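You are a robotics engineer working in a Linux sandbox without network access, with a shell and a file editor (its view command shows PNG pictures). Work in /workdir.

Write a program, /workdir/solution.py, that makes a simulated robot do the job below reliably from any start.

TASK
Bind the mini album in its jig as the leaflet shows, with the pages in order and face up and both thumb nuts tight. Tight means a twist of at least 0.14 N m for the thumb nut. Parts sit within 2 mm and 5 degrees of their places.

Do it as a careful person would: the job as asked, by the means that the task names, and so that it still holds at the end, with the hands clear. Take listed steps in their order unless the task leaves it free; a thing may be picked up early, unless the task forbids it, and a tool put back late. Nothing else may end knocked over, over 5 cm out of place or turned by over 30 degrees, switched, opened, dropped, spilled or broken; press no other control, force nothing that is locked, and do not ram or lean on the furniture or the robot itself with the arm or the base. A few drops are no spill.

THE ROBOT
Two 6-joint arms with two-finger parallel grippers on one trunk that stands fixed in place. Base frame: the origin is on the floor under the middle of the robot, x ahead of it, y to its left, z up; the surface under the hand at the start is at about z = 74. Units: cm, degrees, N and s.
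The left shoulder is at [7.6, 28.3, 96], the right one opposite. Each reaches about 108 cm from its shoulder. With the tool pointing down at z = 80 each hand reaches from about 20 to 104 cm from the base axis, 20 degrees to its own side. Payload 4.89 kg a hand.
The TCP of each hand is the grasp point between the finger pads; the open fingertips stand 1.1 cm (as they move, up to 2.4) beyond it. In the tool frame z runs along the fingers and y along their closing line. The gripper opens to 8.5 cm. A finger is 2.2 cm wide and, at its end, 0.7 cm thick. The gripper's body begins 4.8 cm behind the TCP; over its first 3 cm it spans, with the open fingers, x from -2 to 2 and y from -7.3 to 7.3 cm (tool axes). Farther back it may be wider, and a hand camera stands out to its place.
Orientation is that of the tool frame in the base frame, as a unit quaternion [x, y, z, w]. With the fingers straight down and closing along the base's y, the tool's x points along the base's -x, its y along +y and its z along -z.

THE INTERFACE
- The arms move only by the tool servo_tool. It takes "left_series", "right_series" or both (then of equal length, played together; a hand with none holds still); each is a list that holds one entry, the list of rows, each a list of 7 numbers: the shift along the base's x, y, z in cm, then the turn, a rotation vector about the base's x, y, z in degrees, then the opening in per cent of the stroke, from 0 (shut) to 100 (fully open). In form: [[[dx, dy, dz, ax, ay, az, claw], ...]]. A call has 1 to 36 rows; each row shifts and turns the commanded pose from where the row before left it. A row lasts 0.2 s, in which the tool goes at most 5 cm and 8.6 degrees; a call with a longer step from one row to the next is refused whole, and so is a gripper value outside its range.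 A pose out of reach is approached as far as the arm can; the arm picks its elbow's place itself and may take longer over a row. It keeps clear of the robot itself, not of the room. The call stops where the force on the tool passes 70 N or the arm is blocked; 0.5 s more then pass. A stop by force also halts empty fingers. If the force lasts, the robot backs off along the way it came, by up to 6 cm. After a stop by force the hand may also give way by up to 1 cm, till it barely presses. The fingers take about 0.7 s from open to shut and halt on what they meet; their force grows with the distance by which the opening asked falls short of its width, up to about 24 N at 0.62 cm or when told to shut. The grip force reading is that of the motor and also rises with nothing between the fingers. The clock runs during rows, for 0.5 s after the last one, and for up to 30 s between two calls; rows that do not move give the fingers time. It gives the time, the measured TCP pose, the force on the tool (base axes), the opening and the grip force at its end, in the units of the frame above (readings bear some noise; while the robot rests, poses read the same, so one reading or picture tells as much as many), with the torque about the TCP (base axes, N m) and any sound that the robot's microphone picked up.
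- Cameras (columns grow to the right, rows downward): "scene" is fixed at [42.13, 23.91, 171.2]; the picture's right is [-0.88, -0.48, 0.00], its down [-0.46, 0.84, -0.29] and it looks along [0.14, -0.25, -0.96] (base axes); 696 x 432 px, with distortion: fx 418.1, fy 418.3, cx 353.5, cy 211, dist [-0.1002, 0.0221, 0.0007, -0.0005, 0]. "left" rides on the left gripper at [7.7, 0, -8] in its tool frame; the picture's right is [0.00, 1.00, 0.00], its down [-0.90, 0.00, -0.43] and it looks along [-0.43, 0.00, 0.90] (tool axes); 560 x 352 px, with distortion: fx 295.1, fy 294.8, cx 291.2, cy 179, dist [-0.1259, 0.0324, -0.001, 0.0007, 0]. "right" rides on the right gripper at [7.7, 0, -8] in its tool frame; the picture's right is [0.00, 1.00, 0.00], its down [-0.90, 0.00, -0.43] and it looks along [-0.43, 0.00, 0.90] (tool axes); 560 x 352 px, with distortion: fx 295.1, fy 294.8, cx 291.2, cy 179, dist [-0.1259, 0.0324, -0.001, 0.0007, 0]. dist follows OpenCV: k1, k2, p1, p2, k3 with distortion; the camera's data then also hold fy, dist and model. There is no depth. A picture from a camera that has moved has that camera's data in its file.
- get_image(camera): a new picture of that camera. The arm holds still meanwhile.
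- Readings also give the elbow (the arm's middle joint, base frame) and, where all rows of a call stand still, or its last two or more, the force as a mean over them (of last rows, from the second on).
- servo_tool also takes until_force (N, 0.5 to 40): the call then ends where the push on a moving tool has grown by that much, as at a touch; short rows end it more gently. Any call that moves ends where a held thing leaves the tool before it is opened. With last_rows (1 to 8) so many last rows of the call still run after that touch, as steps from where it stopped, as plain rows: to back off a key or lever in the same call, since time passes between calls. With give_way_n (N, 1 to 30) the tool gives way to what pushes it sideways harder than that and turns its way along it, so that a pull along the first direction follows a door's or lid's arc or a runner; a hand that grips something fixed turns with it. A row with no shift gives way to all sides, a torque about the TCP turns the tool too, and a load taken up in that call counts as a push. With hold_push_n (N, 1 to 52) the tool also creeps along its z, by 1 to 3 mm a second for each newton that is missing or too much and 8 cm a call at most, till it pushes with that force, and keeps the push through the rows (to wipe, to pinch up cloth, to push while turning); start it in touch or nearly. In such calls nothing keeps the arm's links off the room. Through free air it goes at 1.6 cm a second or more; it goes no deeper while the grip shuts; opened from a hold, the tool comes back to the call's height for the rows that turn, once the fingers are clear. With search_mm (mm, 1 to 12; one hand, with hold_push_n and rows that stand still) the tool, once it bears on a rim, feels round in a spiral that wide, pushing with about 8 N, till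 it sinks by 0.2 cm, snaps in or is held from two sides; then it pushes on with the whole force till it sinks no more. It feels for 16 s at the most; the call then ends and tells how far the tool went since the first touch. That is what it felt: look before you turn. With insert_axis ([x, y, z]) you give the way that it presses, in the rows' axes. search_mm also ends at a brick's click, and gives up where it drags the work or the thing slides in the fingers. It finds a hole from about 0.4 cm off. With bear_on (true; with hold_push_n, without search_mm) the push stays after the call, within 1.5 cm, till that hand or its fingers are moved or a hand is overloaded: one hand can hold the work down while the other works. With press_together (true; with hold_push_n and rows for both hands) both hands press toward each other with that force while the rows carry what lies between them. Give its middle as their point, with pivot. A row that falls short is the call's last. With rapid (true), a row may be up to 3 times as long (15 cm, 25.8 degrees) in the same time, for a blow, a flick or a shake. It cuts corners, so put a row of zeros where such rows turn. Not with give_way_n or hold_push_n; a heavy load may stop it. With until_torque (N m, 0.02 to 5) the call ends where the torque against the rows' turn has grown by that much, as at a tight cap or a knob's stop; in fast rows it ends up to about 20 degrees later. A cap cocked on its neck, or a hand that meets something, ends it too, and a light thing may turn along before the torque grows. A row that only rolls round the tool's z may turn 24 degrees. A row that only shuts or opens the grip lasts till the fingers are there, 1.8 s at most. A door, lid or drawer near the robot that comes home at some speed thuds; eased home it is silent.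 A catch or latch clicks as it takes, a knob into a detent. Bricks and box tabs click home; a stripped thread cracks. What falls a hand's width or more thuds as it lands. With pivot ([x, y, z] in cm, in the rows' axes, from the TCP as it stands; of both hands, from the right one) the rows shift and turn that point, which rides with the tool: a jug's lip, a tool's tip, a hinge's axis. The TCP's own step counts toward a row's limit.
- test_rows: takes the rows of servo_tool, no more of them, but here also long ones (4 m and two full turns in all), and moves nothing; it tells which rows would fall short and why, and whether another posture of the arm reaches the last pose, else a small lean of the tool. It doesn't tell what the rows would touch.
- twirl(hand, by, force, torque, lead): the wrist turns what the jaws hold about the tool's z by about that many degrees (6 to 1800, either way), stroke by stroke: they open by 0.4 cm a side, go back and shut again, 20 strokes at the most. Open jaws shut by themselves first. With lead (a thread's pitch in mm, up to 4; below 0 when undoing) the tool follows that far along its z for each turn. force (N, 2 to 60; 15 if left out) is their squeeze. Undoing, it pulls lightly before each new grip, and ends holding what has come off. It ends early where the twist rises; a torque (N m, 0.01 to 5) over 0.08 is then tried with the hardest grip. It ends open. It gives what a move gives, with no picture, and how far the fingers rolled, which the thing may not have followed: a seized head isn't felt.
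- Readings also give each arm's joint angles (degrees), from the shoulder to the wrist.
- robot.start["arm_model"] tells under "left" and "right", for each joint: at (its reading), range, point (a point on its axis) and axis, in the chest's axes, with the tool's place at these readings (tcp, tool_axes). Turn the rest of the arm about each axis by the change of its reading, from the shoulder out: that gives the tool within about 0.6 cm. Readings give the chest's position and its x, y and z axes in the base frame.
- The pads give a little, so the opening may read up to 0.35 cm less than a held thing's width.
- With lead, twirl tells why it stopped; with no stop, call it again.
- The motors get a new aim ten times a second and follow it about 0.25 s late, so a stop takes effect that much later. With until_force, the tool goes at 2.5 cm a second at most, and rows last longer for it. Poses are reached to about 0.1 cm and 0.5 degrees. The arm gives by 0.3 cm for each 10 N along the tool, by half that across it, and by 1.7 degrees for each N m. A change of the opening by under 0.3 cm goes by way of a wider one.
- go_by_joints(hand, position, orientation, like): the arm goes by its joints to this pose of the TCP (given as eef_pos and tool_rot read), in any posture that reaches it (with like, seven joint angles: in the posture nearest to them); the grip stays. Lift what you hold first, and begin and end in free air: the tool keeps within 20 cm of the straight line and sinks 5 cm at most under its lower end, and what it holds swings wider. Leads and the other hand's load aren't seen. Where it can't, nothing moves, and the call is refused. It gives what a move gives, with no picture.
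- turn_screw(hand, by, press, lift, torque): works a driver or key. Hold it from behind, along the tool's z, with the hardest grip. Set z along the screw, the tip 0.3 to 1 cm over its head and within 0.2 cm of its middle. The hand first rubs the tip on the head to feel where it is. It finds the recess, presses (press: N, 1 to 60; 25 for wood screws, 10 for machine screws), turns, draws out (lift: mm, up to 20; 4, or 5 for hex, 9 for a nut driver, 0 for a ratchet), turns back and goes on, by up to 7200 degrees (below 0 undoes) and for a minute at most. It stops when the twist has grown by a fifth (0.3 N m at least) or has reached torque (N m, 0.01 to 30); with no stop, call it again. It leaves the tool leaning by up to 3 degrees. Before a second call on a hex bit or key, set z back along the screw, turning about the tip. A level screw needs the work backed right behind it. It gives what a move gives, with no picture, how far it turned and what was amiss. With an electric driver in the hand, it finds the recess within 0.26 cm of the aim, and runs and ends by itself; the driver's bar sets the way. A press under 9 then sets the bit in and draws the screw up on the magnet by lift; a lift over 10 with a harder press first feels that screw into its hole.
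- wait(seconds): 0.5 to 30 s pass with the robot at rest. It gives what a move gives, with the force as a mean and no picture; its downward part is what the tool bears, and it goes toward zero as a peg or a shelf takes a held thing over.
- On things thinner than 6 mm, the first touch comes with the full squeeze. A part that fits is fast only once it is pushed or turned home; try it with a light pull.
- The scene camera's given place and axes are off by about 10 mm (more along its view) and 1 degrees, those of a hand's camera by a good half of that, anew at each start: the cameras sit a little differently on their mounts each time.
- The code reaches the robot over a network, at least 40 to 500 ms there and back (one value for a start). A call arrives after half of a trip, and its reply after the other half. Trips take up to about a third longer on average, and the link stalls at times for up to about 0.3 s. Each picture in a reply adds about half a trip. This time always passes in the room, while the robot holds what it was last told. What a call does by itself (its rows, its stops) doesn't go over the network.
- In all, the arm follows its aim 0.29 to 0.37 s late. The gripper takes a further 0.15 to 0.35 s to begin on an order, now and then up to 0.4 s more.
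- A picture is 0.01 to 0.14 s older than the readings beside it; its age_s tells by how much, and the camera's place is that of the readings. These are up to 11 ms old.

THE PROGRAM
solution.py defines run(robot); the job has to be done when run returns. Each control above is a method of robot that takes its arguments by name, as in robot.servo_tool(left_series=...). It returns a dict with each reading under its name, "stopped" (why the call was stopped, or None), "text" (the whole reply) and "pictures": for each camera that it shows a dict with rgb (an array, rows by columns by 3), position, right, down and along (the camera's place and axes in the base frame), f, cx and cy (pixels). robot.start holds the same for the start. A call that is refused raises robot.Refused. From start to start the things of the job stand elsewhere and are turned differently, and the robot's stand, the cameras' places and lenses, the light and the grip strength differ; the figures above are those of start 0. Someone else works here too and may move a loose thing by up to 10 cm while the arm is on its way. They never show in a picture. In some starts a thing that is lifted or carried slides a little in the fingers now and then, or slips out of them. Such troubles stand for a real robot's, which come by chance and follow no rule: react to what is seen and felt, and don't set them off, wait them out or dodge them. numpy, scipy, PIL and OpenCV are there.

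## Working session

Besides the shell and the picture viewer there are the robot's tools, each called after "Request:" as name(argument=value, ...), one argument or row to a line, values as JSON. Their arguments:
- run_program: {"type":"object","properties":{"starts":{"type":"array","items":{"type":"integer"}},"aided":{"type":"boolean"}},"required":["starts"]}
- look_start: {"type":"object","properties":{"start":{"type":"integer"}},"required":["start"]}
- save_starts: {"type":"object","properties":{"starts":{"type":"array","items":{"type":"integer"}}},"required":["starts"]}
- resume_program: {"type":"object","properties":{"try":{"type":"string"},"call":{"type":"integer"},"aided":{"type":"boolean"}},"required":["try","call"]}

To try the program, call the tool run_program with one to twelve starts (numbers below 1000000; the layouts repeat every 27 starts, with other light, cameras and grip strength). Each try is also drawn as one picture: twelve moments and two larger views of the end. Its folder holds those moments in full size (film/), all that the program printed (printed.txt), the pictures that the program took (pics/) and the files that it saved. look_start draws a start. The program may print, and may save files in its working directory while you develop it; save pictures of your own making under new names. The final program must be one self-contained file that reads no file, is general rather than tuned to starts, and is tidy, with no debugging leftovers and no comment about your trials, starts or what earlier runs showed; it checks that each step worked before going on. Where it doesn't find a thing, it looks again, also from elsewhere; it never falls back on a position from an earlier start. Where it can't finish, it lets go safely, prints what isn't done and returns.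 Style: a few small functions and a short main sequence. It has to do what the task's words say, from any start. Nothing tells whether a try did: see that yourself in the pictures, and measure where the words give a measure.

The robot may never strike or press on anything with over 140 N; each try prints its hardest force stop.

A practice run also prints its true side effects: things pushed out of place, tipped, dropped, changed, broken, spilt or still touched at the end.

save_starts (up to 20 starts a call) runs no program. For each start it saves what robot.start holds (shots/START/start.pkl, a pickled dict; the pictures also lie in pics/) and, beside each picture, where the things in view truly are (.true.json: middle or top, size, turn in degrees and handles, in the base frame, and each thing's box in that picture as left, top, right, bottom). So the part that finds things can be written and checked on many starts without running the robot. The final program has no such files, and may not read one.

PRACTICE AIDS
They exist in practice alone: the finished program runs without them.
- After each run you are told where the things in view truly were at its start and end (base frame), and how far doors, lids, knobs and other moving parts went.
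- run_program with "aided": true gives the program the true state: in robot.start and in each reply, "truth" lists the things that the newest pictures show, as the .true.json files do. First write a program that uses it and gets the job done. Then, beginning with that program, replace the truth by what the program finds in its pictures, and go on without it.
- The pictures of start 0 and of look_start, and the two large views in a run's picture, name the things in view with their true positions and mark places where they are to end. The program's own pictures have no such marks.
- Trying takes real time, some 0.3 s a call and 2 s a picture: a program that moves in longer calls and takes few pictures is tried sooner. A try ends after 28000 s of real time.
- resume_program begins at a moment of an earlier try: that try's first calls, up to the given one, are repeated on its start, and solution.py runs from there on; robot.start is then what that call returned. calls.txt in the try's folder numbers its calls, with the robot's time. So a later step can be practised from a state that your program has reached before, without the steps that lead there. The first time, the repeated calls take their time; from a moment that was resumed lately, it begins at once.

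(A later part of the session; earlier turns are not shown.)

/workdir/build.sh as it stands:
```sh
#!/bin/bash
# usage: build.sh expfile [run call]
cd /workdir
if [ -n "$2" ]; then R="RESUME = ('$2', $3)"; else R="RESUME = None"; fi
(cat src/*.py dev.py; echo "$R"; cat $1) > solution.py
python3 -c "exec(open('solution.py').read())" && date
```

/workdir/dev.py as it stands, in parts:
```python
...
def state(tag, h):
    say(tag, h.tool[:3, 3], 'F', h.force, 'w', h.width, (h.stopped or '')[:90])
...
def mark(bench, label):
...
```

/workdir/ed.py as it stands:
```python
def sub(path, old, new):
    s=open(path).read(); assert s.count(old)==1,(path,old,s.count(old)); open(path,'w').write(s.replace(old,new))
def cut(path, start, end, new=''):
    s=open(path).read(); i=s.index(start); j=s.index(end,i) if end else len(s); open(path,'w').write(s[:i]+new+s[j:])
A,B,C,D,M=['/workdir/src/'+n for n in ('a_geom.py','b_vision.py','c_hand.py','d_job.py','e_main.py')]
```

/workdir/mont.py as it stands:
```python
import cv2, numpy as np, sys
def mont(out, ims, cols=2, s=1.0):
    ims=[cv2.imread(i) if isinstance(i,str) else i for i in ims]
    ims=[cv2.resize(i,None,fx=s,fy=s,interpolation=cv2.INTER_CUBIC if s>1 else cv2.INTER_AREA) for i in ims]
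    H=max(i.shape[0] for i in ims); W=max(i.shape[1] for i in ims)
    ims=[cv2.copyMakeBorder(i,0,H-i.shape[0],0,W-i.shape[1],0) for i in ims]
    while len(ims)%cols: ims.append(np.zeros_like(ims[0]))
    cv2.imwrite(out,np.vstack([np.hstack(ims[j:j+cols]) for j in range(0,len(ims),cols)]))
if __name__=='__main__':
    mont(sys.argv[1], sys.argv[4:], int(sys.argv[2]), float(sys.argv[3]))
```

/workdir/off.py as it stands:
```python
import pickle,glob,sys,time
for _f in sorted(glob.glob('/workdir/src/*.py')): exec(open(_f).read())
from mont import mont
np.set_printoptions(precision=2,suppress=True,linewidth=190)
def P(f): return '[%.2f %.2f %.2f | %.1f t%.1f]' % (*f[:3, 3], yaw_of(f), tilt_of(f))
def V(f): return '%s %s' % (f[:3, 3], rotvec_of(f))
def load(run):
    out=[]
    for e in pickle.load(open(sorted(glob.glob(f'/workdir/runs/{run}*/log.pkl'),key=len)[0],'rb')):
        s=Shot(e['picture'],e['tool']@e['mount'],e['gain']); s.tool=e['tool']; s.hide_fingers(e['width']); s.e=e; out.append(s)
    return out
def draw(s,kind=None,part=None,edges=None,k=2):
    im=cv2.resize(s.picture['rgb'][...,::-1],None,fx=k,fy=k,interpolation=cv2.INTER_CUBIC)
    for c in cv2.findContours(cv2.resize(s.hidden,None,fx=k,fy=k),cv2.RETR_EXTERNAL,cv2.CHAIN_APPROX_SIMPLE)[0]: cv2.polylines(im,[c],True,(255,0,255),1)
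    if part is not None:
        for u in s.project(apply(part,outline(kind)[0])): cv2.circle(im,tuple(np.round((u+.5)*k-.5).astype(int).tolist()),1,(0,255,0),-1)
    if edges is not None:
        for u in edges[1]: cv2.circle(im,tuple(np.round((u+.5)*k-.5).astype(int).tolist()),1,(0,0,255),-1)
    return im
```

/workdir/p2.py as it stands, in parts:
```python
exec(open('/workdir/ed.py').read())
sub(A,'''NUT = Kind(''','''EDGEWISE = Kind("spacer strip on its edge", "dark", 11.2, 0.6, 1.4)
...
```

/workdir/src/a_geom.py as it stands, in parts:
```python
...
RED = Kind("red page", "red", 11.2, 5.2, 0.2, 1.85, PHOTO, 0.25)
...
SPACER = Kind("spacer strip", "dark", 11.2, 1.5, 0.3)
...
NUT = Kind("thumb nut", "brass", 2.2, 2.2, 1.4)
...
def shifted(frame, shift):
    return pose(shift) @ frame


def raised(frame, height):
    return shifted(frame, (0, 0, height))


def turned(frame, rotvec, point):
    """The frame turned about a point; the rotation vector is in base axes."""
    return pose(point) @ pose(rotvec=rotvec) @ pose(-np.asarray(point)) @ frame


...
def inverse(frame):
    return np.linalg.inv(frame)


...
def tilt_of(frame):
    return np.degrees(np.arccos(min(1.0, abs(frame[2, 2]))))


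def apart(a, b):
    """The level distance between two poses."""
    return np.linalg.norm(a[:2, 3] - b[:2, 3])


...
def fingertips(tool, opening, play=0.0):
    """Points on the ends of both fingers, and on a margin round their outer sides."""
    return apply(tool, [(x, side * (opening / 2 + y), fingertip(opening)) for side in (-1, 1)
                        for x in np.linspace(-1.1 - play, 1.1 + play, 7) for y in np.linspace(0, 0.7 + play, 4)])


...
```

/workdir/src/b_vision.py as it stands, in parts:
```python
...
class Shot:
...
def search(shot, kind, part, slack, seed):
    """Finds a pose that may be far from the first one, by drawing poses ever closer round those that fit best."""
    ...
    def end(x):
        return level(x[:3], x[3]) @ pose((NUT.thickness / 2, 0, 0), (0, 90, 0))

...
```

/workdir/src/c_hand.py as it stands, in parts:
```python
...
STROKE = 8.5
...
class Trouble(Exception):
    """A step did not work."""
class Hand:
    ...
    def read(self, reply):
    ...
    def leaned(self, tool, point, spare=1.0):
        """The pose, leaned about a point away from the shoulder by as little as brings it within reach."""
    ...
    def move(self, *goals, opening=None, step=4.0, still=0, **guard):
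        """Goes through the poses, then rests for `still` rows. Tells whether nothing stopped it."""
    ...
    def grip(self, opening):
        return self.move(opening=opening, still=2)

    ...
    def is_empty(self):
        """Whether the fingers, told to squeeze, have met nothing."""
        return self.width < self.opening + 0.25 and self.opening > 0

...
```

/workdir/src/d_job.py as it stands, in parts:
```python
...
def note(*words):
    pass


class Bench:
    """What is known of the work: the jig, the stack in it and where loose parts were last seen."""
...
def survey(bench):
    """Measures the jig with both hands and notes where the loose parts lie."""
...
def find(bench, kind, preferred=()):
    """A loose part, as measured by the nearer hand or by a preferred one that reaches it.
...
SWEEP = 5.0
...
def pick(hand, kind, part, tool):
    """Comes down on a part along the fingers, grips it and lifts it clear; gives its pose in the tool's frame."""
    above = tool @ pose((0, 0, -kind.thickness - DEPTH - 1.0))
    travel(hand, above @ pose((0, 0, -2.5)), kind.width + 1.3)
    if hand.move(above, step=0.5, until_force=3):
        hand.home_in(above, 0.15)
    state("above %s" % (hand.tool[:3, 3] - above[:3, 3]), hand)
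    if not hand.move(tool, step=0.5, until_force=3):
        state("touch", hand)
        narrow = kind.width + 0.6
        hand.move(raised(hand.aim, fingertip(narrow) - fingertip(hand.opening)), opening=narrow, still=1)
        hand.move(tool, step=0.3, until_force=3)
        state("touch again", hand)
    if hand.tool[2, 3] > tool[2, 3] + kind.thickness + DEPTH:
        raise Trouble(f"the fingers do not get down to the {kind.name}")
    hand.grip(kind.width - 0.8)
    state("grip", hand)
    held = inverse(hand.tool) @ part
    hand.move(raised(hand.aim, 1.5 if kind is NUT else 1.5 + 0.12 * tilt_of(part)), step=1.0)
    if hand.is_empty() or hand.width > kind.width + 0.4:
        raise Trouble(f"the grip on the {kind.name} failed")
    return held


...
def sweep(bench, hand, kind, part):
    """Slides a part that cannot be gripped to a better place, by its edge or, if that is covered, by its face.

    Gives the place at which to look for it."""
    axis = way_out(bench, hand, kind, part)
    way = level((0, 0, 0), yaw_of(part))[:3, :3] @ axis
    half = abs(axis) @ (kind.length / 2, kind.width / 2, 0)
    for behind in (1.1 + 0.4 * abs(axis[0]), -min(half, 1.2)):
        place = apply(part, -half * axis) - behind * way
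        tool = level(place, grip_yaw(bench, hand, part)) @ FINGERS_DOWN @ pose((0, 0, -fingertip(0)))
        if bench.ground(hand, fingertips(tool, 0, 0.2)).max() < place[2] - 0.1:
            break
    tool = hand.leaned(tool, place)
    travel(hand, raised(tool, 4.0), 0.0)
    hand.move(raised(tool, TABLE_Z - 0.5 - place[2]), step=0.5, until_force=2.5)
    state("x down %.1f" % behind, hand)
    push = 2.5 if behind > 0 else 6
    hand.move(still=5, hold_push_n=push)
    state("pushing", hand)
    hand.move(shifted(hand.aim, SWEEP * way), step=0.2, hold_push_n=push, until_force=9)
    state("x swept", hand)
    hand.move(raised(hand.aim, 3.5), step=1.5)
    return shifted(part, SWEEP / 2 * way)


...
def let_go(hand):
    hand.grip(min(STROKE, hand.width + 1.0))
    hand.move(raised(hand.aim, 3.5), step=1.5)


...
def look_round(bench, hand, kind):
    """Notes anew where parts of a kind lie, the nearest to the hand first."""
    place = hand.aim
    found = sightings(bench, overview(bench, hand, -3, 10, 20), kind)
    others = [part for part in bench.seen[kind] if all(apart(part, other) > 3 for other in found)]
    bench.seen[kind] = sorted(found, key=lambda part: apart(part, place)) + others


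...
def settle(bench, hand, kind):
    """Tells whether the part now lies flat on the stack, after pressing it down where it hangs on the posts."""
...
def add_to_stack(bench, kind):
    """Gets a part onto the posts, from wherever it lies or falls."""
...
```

View /workdir/my/a1.png

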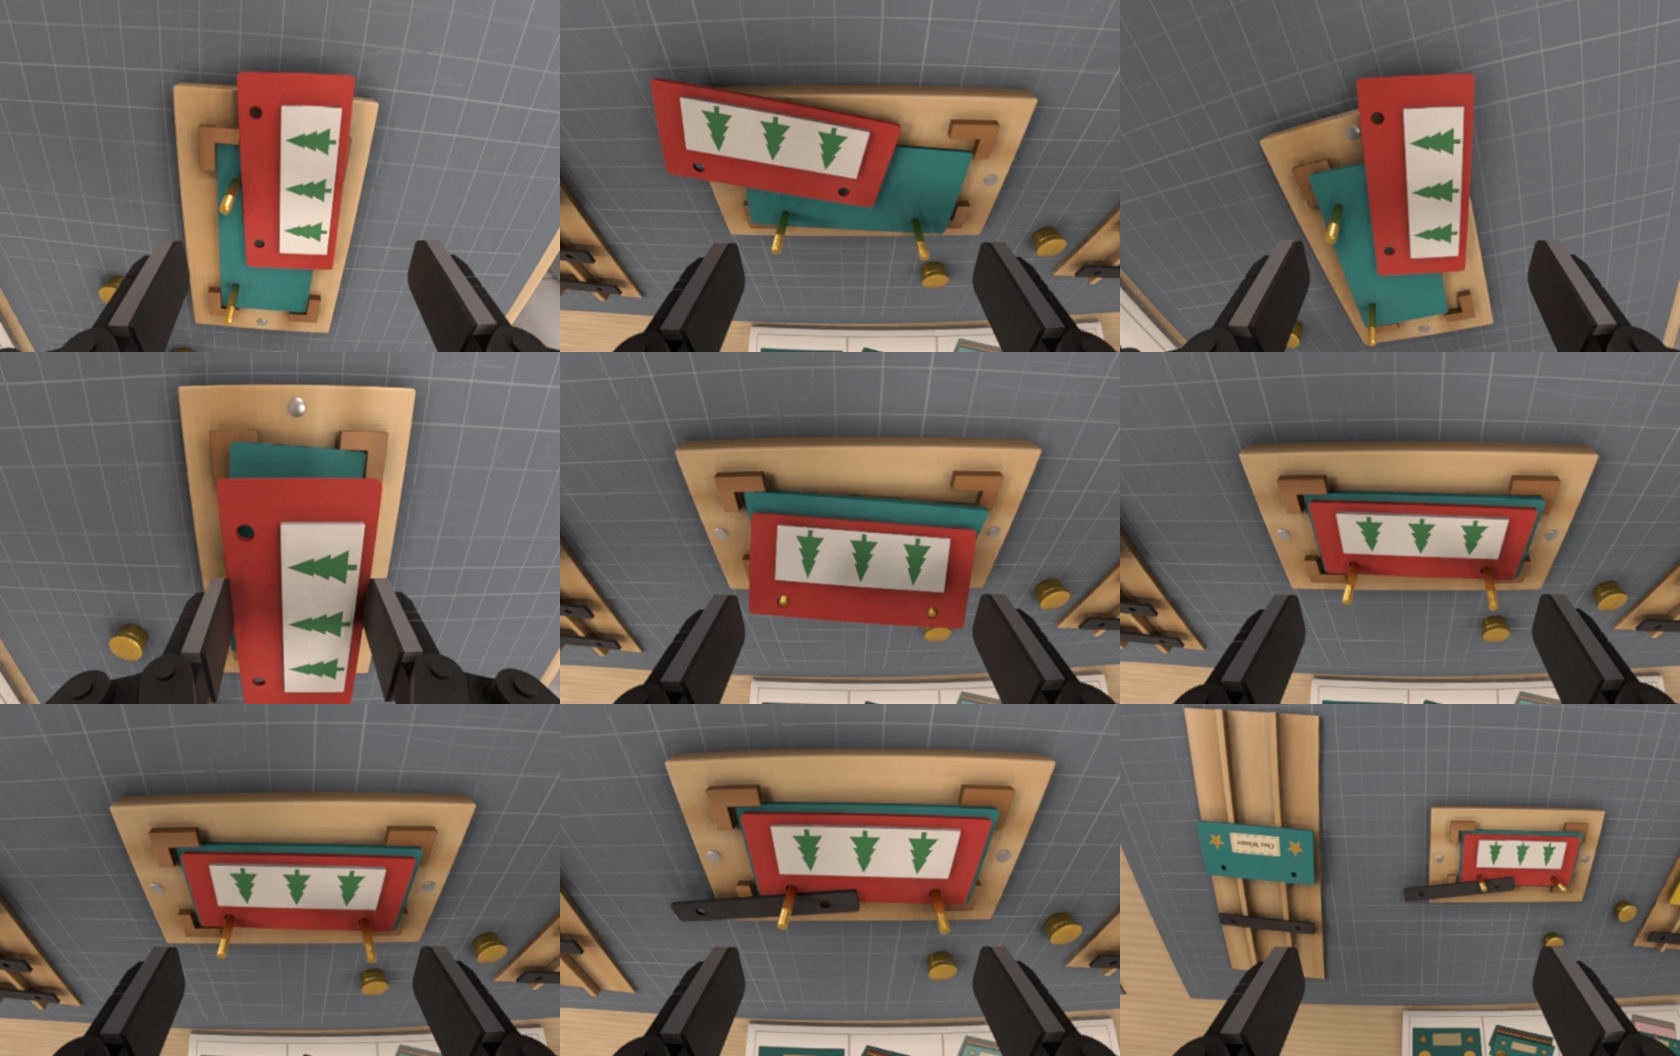

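```bash
cd /workdir; cat > t7.py <<'E'
import glob,re,collections,numpy as np
W={'red':5.2,'yellow':5.2,'blue':5.2,'pink':5.2,'cover':5.8,'spacer':1.5,'thumb':2.2}
D=collections.defaultdict(list)
for f in sorted(glob.glob('runs/02[3-9]*/notes.txt')+glob.glob('runs/03*/notes.txt')):
    L=open(f).read().split('\n'); k=None
    for i,l in enumerate(L):
        if l.startswith('look '): k=l.split()[1]
        if l.startswith('lying'): k='thumb'
        if l.startswith('grip ') and k in W:
            w=float(re.search(r' w (\S+)',l).group(1)); F=np.array(re.search(r'F \[(.*?)\]',l).group(1).split(),float)
            D[k].append(w-W[k])
            if w-W[k]>0.12: print(f[5:-10],k,round(w-W[k],2),F,'|',L[i+1][:70],'|',L[i+2][:50])
for k,v in D.items(): print(k,len(v),np.percentile(v,[1,5,50,95,99]).round(2))
E
python3 t7.py; grep -h -A2 "x down" runs/031*/notes.txt | cut -c1-100 | head -50
```

```text
028_start10 blue 0.48 [7.5  0.16 2.17] | TROUBLE the grip on the blue page failed | laid [66.11  8.95 76.93] F [-0.6  0.   0.6] w 4.26
028_start17 red 0.5 [8.73 0.21 2.09] | carried [76.56 -2.11 81.17] F [ 0.1 -0.6 -0.5] w 4.39  | TROUBLE the red page has left the fingers
028_start23 red 0.47 [10.27 -1.5   2.49] | carried [86.35  7.94 81.12] F [ 0.6 -0.7 -0.8] w 4.45  | TROUBLE the red page has left the fingers
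031_start2 red 0.35 [7.51 1.09 3.35] | carried [76.48 -0.78 81.15] F [-0.2 -0.1  0.4] w 4.45  | TROUBLE the red page has left the fingers
031_start25 red 0.17 [-1.17 -0.41  2.66] | carried [66.07 -0.34 81.48] F [-0.1 -0.9 -0.5] w 5.37  | held [ 0.09 -0.08  0.03] [-4.98  2.26  1.32] 0.88 
thumb 66 [-0.78 -0.23 -0.04  0.01  0.02]
red 119 [-1.95 -1.78 -0.02  0.05  0.45]
spacer 118 [-0.92 -0.88 -0.03  0.01  0.04]
yellow 40 [-1.22 -1.14 -0.01  0.03  0.04]
blue 43 [-1.14 -1.12  0.    0.02  0.29]
pink 14 [-0.1  -0.06 -0.01  0.02  0.03]
cover 19 [-0.12 -0.04  0.    0.02  0.04]
x down 1.1 [69.17 -2.39 77.88] F [0.1 0.9 0.9] w 0.01 stopped in row 17 (right hand): the force on t
pushing [69.07 -2.43 77.88] F [0.57 0.52 2.23] w 0.01 
x swept [68.96 -2.45 78.03] F [2.5 1.  1.1] w 0.01 stopped in row 4 (right hand): the force on the t
--
x down 1.1 [89.11  2.44 77.89] F [-0.7  0.7  0.9] w 0.0 stopped in row 18 (left hand): the force on 
pushing [89.11  2.44 77.88] F [-0.06  0.12  2.07] w 0.0 
x swept [88.99  2.45 77.96] F [ 1.7 -0.5  1.3] w 0.0 stopped in row 4 (left hand): the force on the 
--
x down -1.2 [75.97 -5.82 78.22] F [ 0.1 -0.1  0.7] w 0.03 stopped in row 10 (right hand): the force 
pushing [75.97 -5.82 78.2 ] F [-1.31 -0.46  4.62] w 0.03 
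x swept [71.02 -5.78 78.08] F [ 0.5 -1.4  4.7] w 0.03 
--
x down 1.1 [74.15 -5.8  77.87] F [-0.3  0.8  1.1] w 0.0 stopped in row 12 (right hand): the force on
pushing [74.15 -5.79 77.86] F [-0.15 -0.14  2.65] w 0.0 
x swept [73.65 -5.73 78.02] F [1.1 1.2 1.5] w 0.0 stopped in row 6 (right hand): the force on the to
--
x down 1.1 [73.79 -5.89 77.87] F [0.7 0.  1.1] w 0.0 stopped in row 12 (right hand): the force on th
pushing [73.83 -5.94 77.86] F [-0.04  0.43  2.68] w 0.0 
x swept [73.73 -5.96 77.93] F [0.5 0.3 3.4] w 0.0 stopped in row 4 (right hand): the force on the to
--
x down 1.1 [73.78 -5.94 77.9 ] F [ 0.6 -0.4  1.3] w 0.0 stopped in row 12 (right hand): the force on
pushing [73.78 -5.93 77.89] F [-0.45 -0.29  2.53] w 0.0 
x swept [73.74 -5.92 77.91] F [ 0.9 -0.1  0.1] w 0.0 stopped in row 4 (right hand): the force on the
--
x down 1.1 [73.78 -5.87 77.89] F [-0.4 -1.3  1. ] w 0.0 stopped in row 12 (right hand): the force on
pushing [73.79 -5.87 77.88] F [-0.18 -0.16  2.34] w 0.0 
x swept [73.74 -5.88 77.94] F [ 1.1 -0.5  0.8] w 0.0 stopped in row 4 (right hand): the force on the
--
x down 1.1 [73.76 -5.96 77.9 ] F [ 0.5 -0.1 -0.9] w 0.01 stopped in row 12 (right hand): the force o
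pushing [73.72 -5.95 77.97] F [0.6  0.33 2.7 ] w 0.01 
x swept [68.64 -5.92 77.57] F [-0.3  0.  -0.6] w 0.01 
--
x down -1.2 [71.05 -5.87 77.85] F [ 0.  -0.2  0.5] w 0.03 stopped in row 11 (right hand): the force 
pushing [70.98 -5.9  77.81] F [-0.68 -0.02  5.38] w 0.03 
x swept [66.2  -5.68 76.4 ] F [ 0.8  0.1 -0.3] w 0.03 stopped in row 25 (right hand): the force on t
--
x down 1.1 [84.14 -1.91 77.88] F [-0.4  0.6  2. ] w 0.0 stopped in row 17 (right hand): the force on
pushing [84.13 -1.91 77.87] F [0.18 0.02 1.99] w 0.0 
x swept [83.98 -1.95 78.03] F [ 2.3  0.1 -0.4] w 0.0 stopped in row 4 (right hand): the force on the
--
x down 1.1 [83.91 -1.21 79.76] F [-0.1  0.6  0.2] w 0.01 stopped in row 12 (right hand): the force o
pushing [83.98 -1.21 79.54] F [1.34 0.18 1.62] w 0.01 
x swept [83.8  -1.23 79.86] F [ 3.1 -1.1  0.5] w 0.01 stopped in row 5 (right hand): the force on th
--
x down 1.1 [ 79.12 -11.05  77.59] F [ 0.2 -0.4  1.7] w 0.03 stopped in row 12 (right hand): the forc
pushing [ 79.16 -11.09  77.59] F [-0.62  0.36  2.27] w 0.03 
x swept [ 74.23 -11.9   76.87] F [ 0.1 -1.1  1.7] w 0.03 
--
x down 1.1 [79.85 -2.09 80.86] F [0.8 0.5 0. ] w 0.01 stopped in row 11 (left hand): the force on th
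pushing [79.82 -2.1  80.37] F [-0.19  0.05 -0.03] w 0.01 
```

```bash
cd /workdir; cat > t7.py <<'E'
from off import *
ims=[]
for f in sorted(glob.glob('runs/031*')):
    L=load(f[5:])
    for i,s in enumerate(L):
        N=s.e.get('notes',[])
        sw=[n for n in N if n.startswith('x swept')]
        if sw:
            print(f[5:],i,[n[:50] for n in N if n.startswith(('look','x ways','x down','x swept'))], P(s.e['tool']))
            if 'row 4' in sw[0] or 'row 5' in sw[0] or 'row 6' in sw[0]: ims.append(s.picture['rgb'][...,::-1].copy())
mont('my/a1.png',ims[:9],3,1.0)
E
python3 t7.py; grep -h mount runs/031*/notes.txt | grep right | cut -c50-100
```

```text
4] [66.11 -2.03 75.49 | -89.9 t0.0] 0.09
[76.09 2.97 75.48 | -90.0 t0.0] 0.11
[76.10 -2.00 75.50 | -90.0 t0.0] 0.11
8] [86.08 -2.00 75.54 | -90.0 t0.0] 0.2
7] [86.08 3.00 75.50 | -90.0 t0.0] 0.11
5] [76.10 -1.99 75.53 | -90.0 t0.0] 0.17
[81.10 -2.05 75.48 | -89.9 t0.0] 0.1
8] [76.09 -1.98 75.50 | -90.1 t0.0] 0.1
1] [86.09 7.96 75.51 | -89.9 t0.0] 0.08
[66.09 -2.00 75.48 | -90.1 t0.0] 0.11
2] [86.10 2.98 75.47 | -90.1 t0.0] 0.13
 ] [76.08 7.99 75.52 | -90.1 t0.0] 0.1Traceback (most recent call last):
  File "/workdir/t7.py", line 11, in <module>
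    mont('my/a1.png',ims[:9],3,1.0)
    ~~~~^^^^^^^^^^^^^^^^^^^^^^^^^^^
  File "/workdir/mont.py", line 5, in mont
    H=max(i.shape[0] for i in ims); W=max(i.shape[1] for i in ims)
ValueError: max() iterable argument is empty
```

View /workdir/my/a1.png

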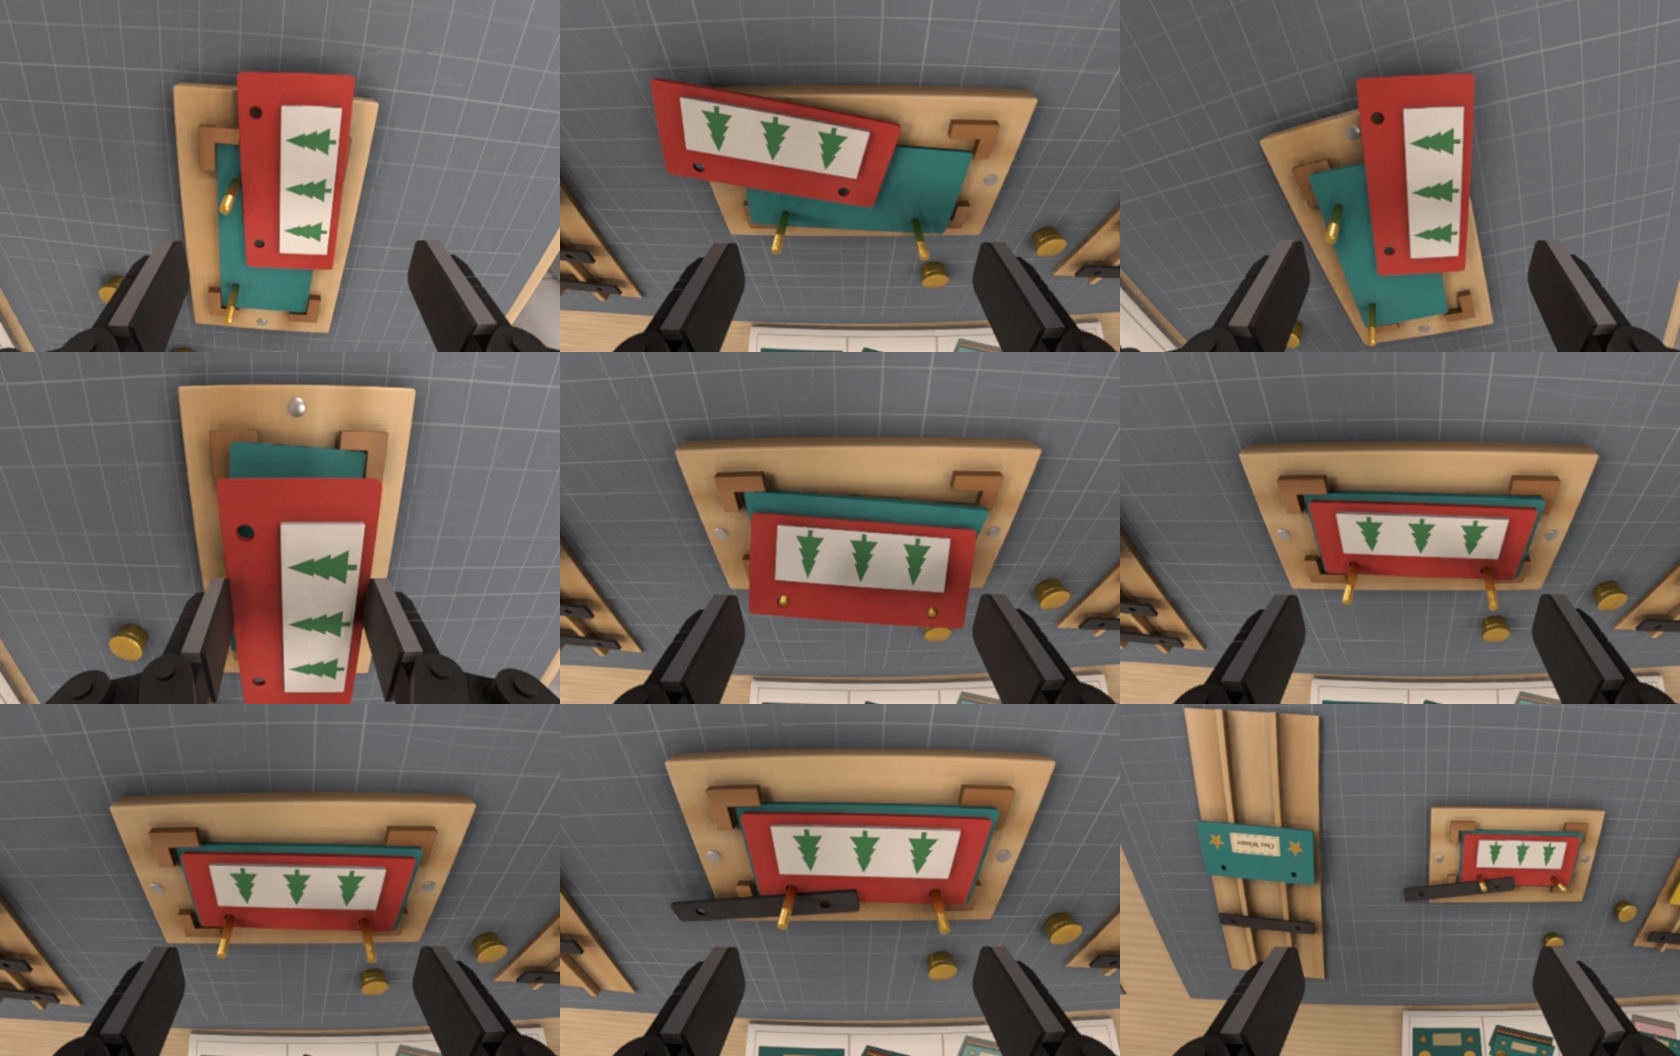

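```bash
cd /workdir; cat > t7.py <<'E'
from off import *
ims=[]
for f in sorted(glob.glob('runs/031*')):
    L=load(f[5:]); T=open(f+'/notes.txt').read().split('\n')
    sw=[(T[i-2][:34],t[:60],t[t.find('row'):][:6]) for i,t in enumerate(T) if t.startswith('x swept')]; k=0
    for i,s in enumerate(L):
        N=s.e.get('notes',[])
        if any(n.startswith('x ways') for n in N):
            print(f[5:],i,[n[:50] for n in N if n.startswith(('look','x ways'))], sw[k])
            if sw[k][2] in('row 4 ','row 5 ','row 6 '): ims.append(s.picture['rgb'][...,::-1].copy())
            k+=1
mont('my/a2.png',ims[:9],3,1.0)
E
python3 t7.py
```

```text
031_start0 23 ['look red page [65.93 -2.32 77.20 | -90.3 t37.8] 0.', 'x ways [2.54 2.54 2.3  0.4 ]'] ('x down 1.1 [69.17 -2.39 77.88] F [', 'x swept [68.96 -2.45 78.03] F [2.5 1.  1.1] w 0.01 stopped i', 'row 4 ')
031_start16 29 ['look red page [85.96 2.50 77.41 | -91.1 t38.1] 0.6', 'x ways [0.73 0.74 2.63 0.39]'] ('x down 1.1 [89.11  2.44 77.89] F [', 'x swept [88.99  2.45 77.96] F [ 1.7 -0.5  1.3] w 0.0 stopped', 'row 4 ')
031_start17 29 ['look red page [74.58 -5.86 75.89 | -88.9 t1.0] 0.9', 'x ways [0.64 0.64 2.18 0.3 ]'] ('x down -1.2 [75.97 -5.82 78.22] F ', 'x swept [71.02 -5.78 78.08] F [ 0.5 -1.4  4.7] w 0.03 ', ' ')
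031_start17 30 ['look red page [70.72 -5.86 75.20 | -89.2 t23.5] 1.', 'x ways [0.54 0.53 2.42 0.  ]'] ('x down 1.1 [74.15 -5.8  77.87] F [', 'x swept [73.65 -5.73 78.02] F [1.1 1.2 1.5] w 0.0 stopped in', 'row 6 ')
031_start17 31 ['look red page [70.23 -5.94 75.15 | -89.4 t21.0] 1.', 'x ways [0.51 0.53 2.22 0.  ]'] ('x down 1.1 [73.79 -5.89 77.87] F [', 'x swept [73.73 -5.96 77.93] F [0.5 0.3 3.4] w 0.0 stopped in', 'row 4 ')
031_start17 32 ['look red page [70.23 -5.94 75.14 | -89.4 t21.1] 1.', 'x ways [0.51 0.53 2.22 0.  ]'] ('x down 1.1 [73.78 -5.94 77.9 ] F [', 'x swept [73.74 -5.92 77.91] F [ 0.9 -0.1  0.1] w 0.0 stopped', 'row 4 ')
031_start17 33 ['look red page [70.21 -5.97 75.16 | -89.4 t21.0] 1.', 'x ways [0.51 0.53 2.22 0.  ]'] ('x down 1.1 [73.78 -5.87 77.89] F [', 'x swept [73.74 -5.88 77.94] F [ 1.1 -0.5  0.8] w 0.0 stopped', 'row 4 ')
031_start17 34 ['look red page [70.22 -5.96 75.12 | -89.4 t21.0] 1.', 'x ways [0.51 0.53 2.22 0.  ]'] ('x down 1.1 [73.76 -5.96 77.9 ] F [', 'x swept [68.64 -5.92 77.57] F [-0.3  0.  -0.6] w 0.01 ', ' ')
031_start17 38 ['look red page [69.73 -5.86 74.97 | -92.1 t17.0] 1.', 'x ways [0.46 0.51 2.37 0.  ]'] ('x down -1.2 [71.05 -5.87 77.85] F ', 'x swept [66.2  -5.68 76.4 ] F [ 0.8  0.1 -0.3] w 0.03 stoppe', 'row 25')
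031_start19 26 ['look red page [80.95 -1.90 77.19 | -90.2 t37.8] 0.', 'x ways [2.53 2.51 2.31 0.38]'] ('x down 1.1 [84.14 -1.91 77.88] F [', 'x swept [83.98 -1.95 78.03] F [ 2.3  0.1 -0.4] w 0.0 stopped', 'row 4 ')
031_start19 27 ['look red page [80.50 -1.37 77.01 | -89.7 t26.3] 0.', 'x ways [2.55 2.49 2.31 0.37]'] ('x down 1.1 [83.91 -1.21 79.76] F [', 'x swept [83.8  -1.23 79.86] F [ 3.1 -1.1  0.5] w 0.01 stoppe', 'row 5 ')
031_start19 31 ['look red page [75.64 -11.69 75.05 | -79.6 t21.7] 1', 'x ways [0.25 0.44 2.15 0.08]'] ('x down 1.1 [ 79.12 -11.05  77.59] ', 'x swept [ 74.23 -11.9   76.87] F [ 0.1 -1.1  1.7] w 0.03 ', ' ')
031_start2 41 ['look red page [76.76 -1.85 77.51 | -94.3 t36.3] 0.', 'x ways [2.53 2.52 2.29 0.42]'] ('x down 1.1 [79.85 -2.09 80.86] F [', 'x swept [79.09 -2.01 80.31] F [2.1 0.2 0.4] w 0.01 stopped i', 'row 7 ')
031_start23 23 ['look red page [80.72 1.82 75.11 | -89.9 t23.9] 1.0', 'x ways [0.42 0.54 2.34 0.  ]'] ('x down 1.1 [84.22  1.81 78.1 ] F [', 'x swept [79.26  1.83 77.64] F [ 0.5 -0.2  1.2] w 0.0 ', ' ')
031_start23 27 ['look red page [79.63 1.82 74.83 | -89.8 t17.0] 1.0', 'x ways [0.37 0.5  2.31 0.  ]'] ('chest position: [-0.02, -0.01, 96.', 'x swept [76.22  1.89 76.41] F [ 4.9 -0.3  8. ] w 0.0 it fell', 't')
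031_start23 28 ['look red page [79.52 1.88 74.92 | -89.8 t16.0] 0.9', 'x ways [0.35 0.44 2.28 0.  ]'] ('x down -1.2 [80.63  1.84 77.76] F ', 'x swept [76.06  1.85 76.39] F [-0.5 -0.5  2.3] w 0.0 stopped', 'row 25')
031_start25 26 ['look red page [66.28 -4.54 77.27 | -90.7 t41.6] 0.', 'x ways [0.64 0.77 2.32 2.23]'] ('x down 1.5 [66.47  2.56 77.87] F [', 'x swept [66.47 -2.4  77.88] F [-0.7  0.   1.1] w 0.03 ', ' ')
```

View /workdir/my/a2.png

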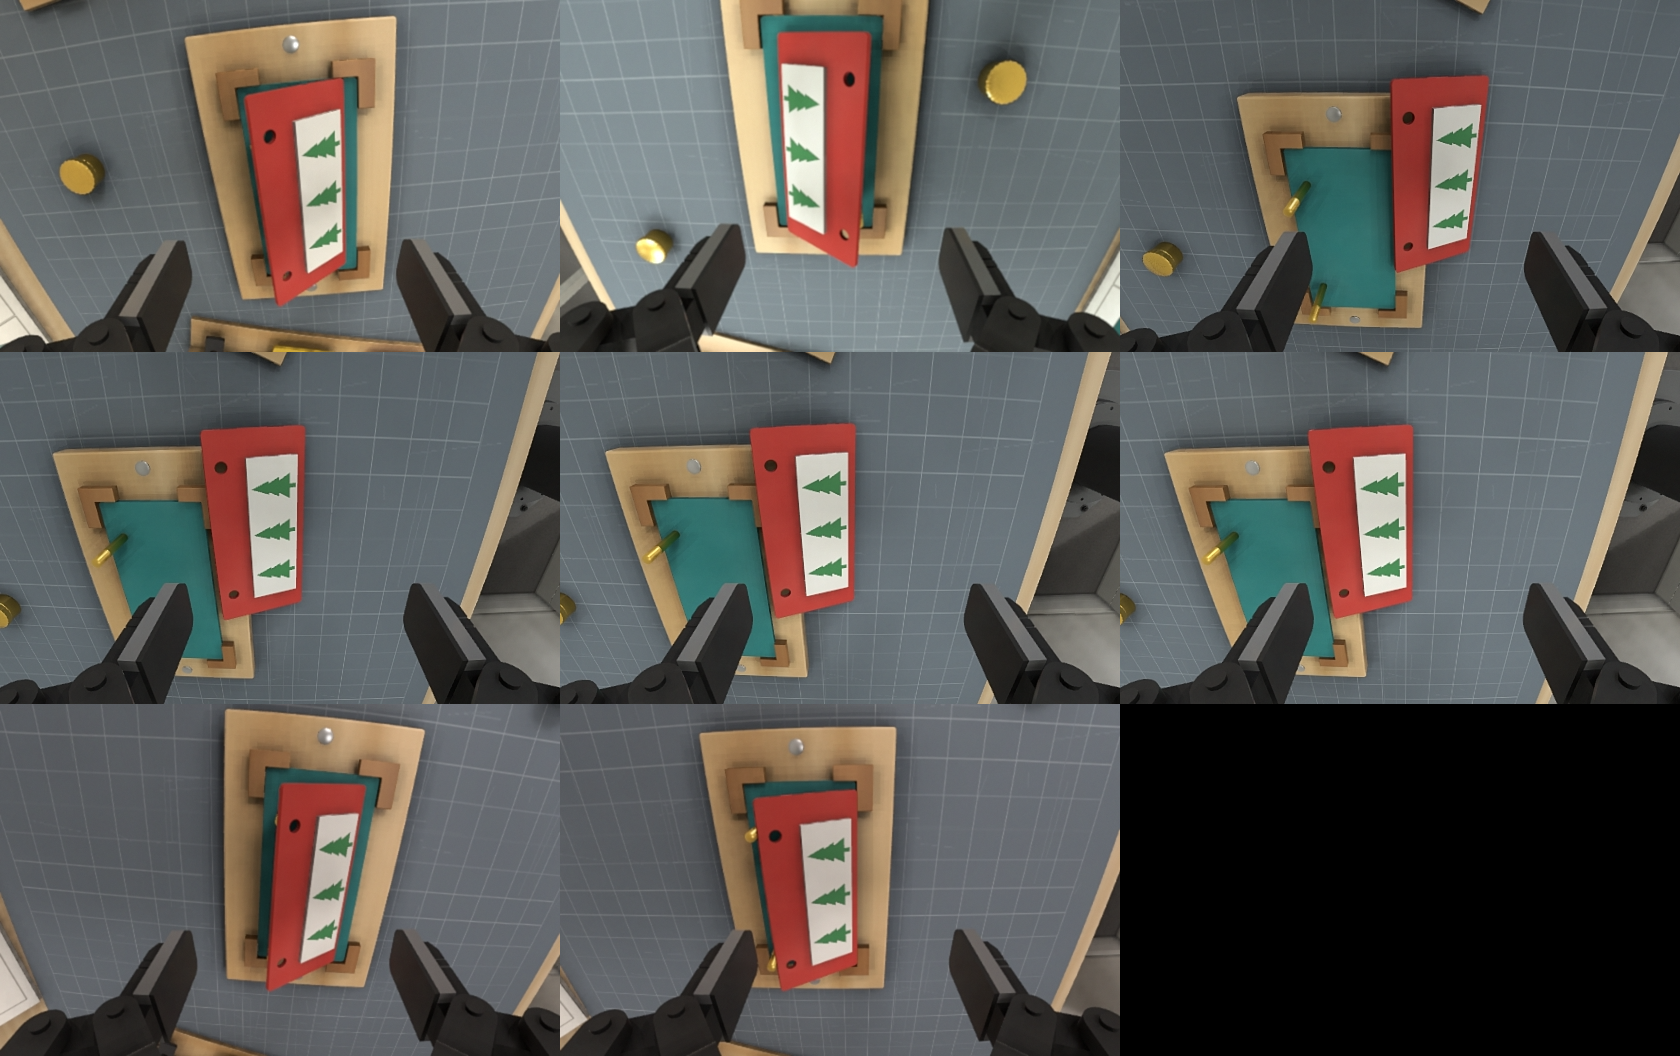

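```bash
cd /workdir; cat > /tmp/e.py <<'E'
exec(open('/workdir/ed.py').read())
sub(A,"for x in np.linspace(-1.1 - play, 1.1 + play, 7) for y in np.linspace(0, 0.7 + play, 4)])","for x in np.linspace(-1.1 - play, 1.1 + play, 11) for y in np.linspace(0, 0.7 + play, 5)])")
sub(D,'''    held = inverse(hand.tool) @ part
    hand.move(raised(hand.aim, 1.5 if kind is NUT else 1.5 + 0.12 * tilt_of(part)), step=1.0)
    if hand.is_empty() or hand.width > kind.width + 0.4:
''','''    if hand.width > kind.width + 0.25:
        let_go(hand)
        raise Trouble(f"the fingers have caught more than the {kind.name}")
    held = inverse(hand.tool) @ part
    hand.move(raised(hand.aim, 1.5 if kind is NUT else 1.5 + 0.12 * tilt_of(part)), step=1.0)
    if hand.is_empty():
''')
sub(D,'''    hand.move(shifted(hand.aim, SWEEP * way), step=0.2, hold_push_n=push, until_force=9)
    state("x swept", hand)
''','''    end = shifted(hand.aim, SWEEP * way)
    if not hand.move(end, step=0.2, hold_push_n=push, until_force=9):  # caught at a step
        state("x caught", hand)
        hand.move(raised(hand.aim, 0.35))
        hand.move(raised(end, hand.aim[2, 3] - end[2, 3]), step=0.5, until_force=5)
    state("x swept", hand)
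''')
E
python3 /tmp/e.py
cat > exp11.py <<'E'
class Dropped(Exception): pass
def main(robot):
    global carry
    rng = np.random.default_rng(int(abs(robot.start['right_eef_pos'][0] * 100 + robot.start['right_force'][0] * 1000)))
    plain = carry; left = [0]; others = []
    def dropping(hand, kind, goal):
        if left[0] == 0: return plain(hand, kind, goal)
        left[0] -= 1
        u = max(0.0, rng.uniform(-0.25, 1))
        off = np.array([rng.uniform(1, 9) if kind is SPACER else rng.uniform(-9, 4), 11 * hand.sign, 0]) * u
        goal = shifted(goal, off + (*rng.uniform(-0.25, 0.25, 2), 0))
        goal = hand.leaned(turned(goal, (0, 0, u * rng.uniform(-15, 15)), goal[:3, 3]), goal[:3, 3])
        plain(hand, kind, goal)
        old = hand.opening
        hand.grip(min(STROKE, hand.width + 1.5)); hand.grip(old)
        mark(bench, 'dropped')
        note('x DROP', kind.name, '%.0f %.0f %.0f' % tuple(hand.tool[:3, 3] - bench.jig[:3, 3]))
        raise Dropped(hand)
    carry = dropping
    f = Bench.is_loose
    Bench.is_loose = lambda b, k, p: f(b, k, p) and (k.colour != 'dark' or apart(p, b.jig) < 18 or not others)
    bench = Bench(robot); survey(bench)
    for kind, n in ((RED, 0), (SPACER, 5)):
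        left[0] = n
        while True:
            try:
                add_to_stack(bench, kind); break
            except Dropped as d:
                hand = d.args[0]; let_go(hand); others.append(1)
                if settle(bench, hand, kind): bench.stack.append(kind); break
                bench.seen[SPACER] = []
                look_round(bench, hand, kind)
            except Trouble as t:
                print('FAILED', t, left[0]); return
    print('ok', left[0])
E
./build.sh exp11.py; cat dsum.py
```

```text
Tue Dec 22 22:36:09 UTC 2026
import sys,re,glob
import numpy as np
only=sys.argv[3] if len(sys.argv)>3 else ''
for r in sorted(glob.glob('/workdir/runs/'+sys.argv[1]+'*')):
    print('==',r.split('/')[-1]); cur=''; n_look=0; show=False; jig=None
    def flush():
        if show and only in cur.split('|')[0] and (n_look>1 or '!!' in cur or 'all' in sys.argv): print(cur, '(%d)'%n_look)
    for l in open(r+'/notes.txt'):
        l=l.strip(); n=[float(x) for x in re.findall(r'-?\d+\.?\d*',l)]
        if l.startswith('mount'): jig=np.array(n[6:8])
        elif l.startswith('MARK'): flush(); cur='@%s'%l.split()[1]; show=False; n_look=0
        elif l.startswith('x DROP'): show=True; cur+=' '+l[7:].replace(' page','').replace(' strip','')
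        elif show:
            if l.startswith('look'):
                n_look+=1
                if n_look<=int(sys.argv[2]): cur+=' | [%.1f %.1f %.2f y%.0f t%.0f]'%(n[-7]-jig[0],n[-6]-jig[1],*n[-5:-2])+('' if n[-2]>0.7 and n[-1]>0.55 else ' a%.2f f%.2f'%(n[-2],n[-1]))
            elif n_look<=int(sys.argv[2]):
                if l.startswith('lean'): cur+=' G%d,%d,%d'%tuple(n[:3])
                elif l.startswith('grip'): cur+=' w%.1f'%n[6]
                elif l.startswith('TROU') and 'dropped' not in l: cur+=' !!'+l.split()[2][:4]
                elif l.startswith('x ways'): cur+=' S'+'rlfn'[int(np.argmin(n))]
                elif l.startswith('x down'): cur+='e' if n[0]>0 else 't'; p=np.array(n[1:4]); cur+='%.1f'%(p[2]-2.38)
                elif l.startswith('x swept'): cur+='>%.1f'%np.hypot(*(np.array(n[:2])-p[:2]))
                elif l.startswith('lying'): cur+=' lying'
    flush()
```

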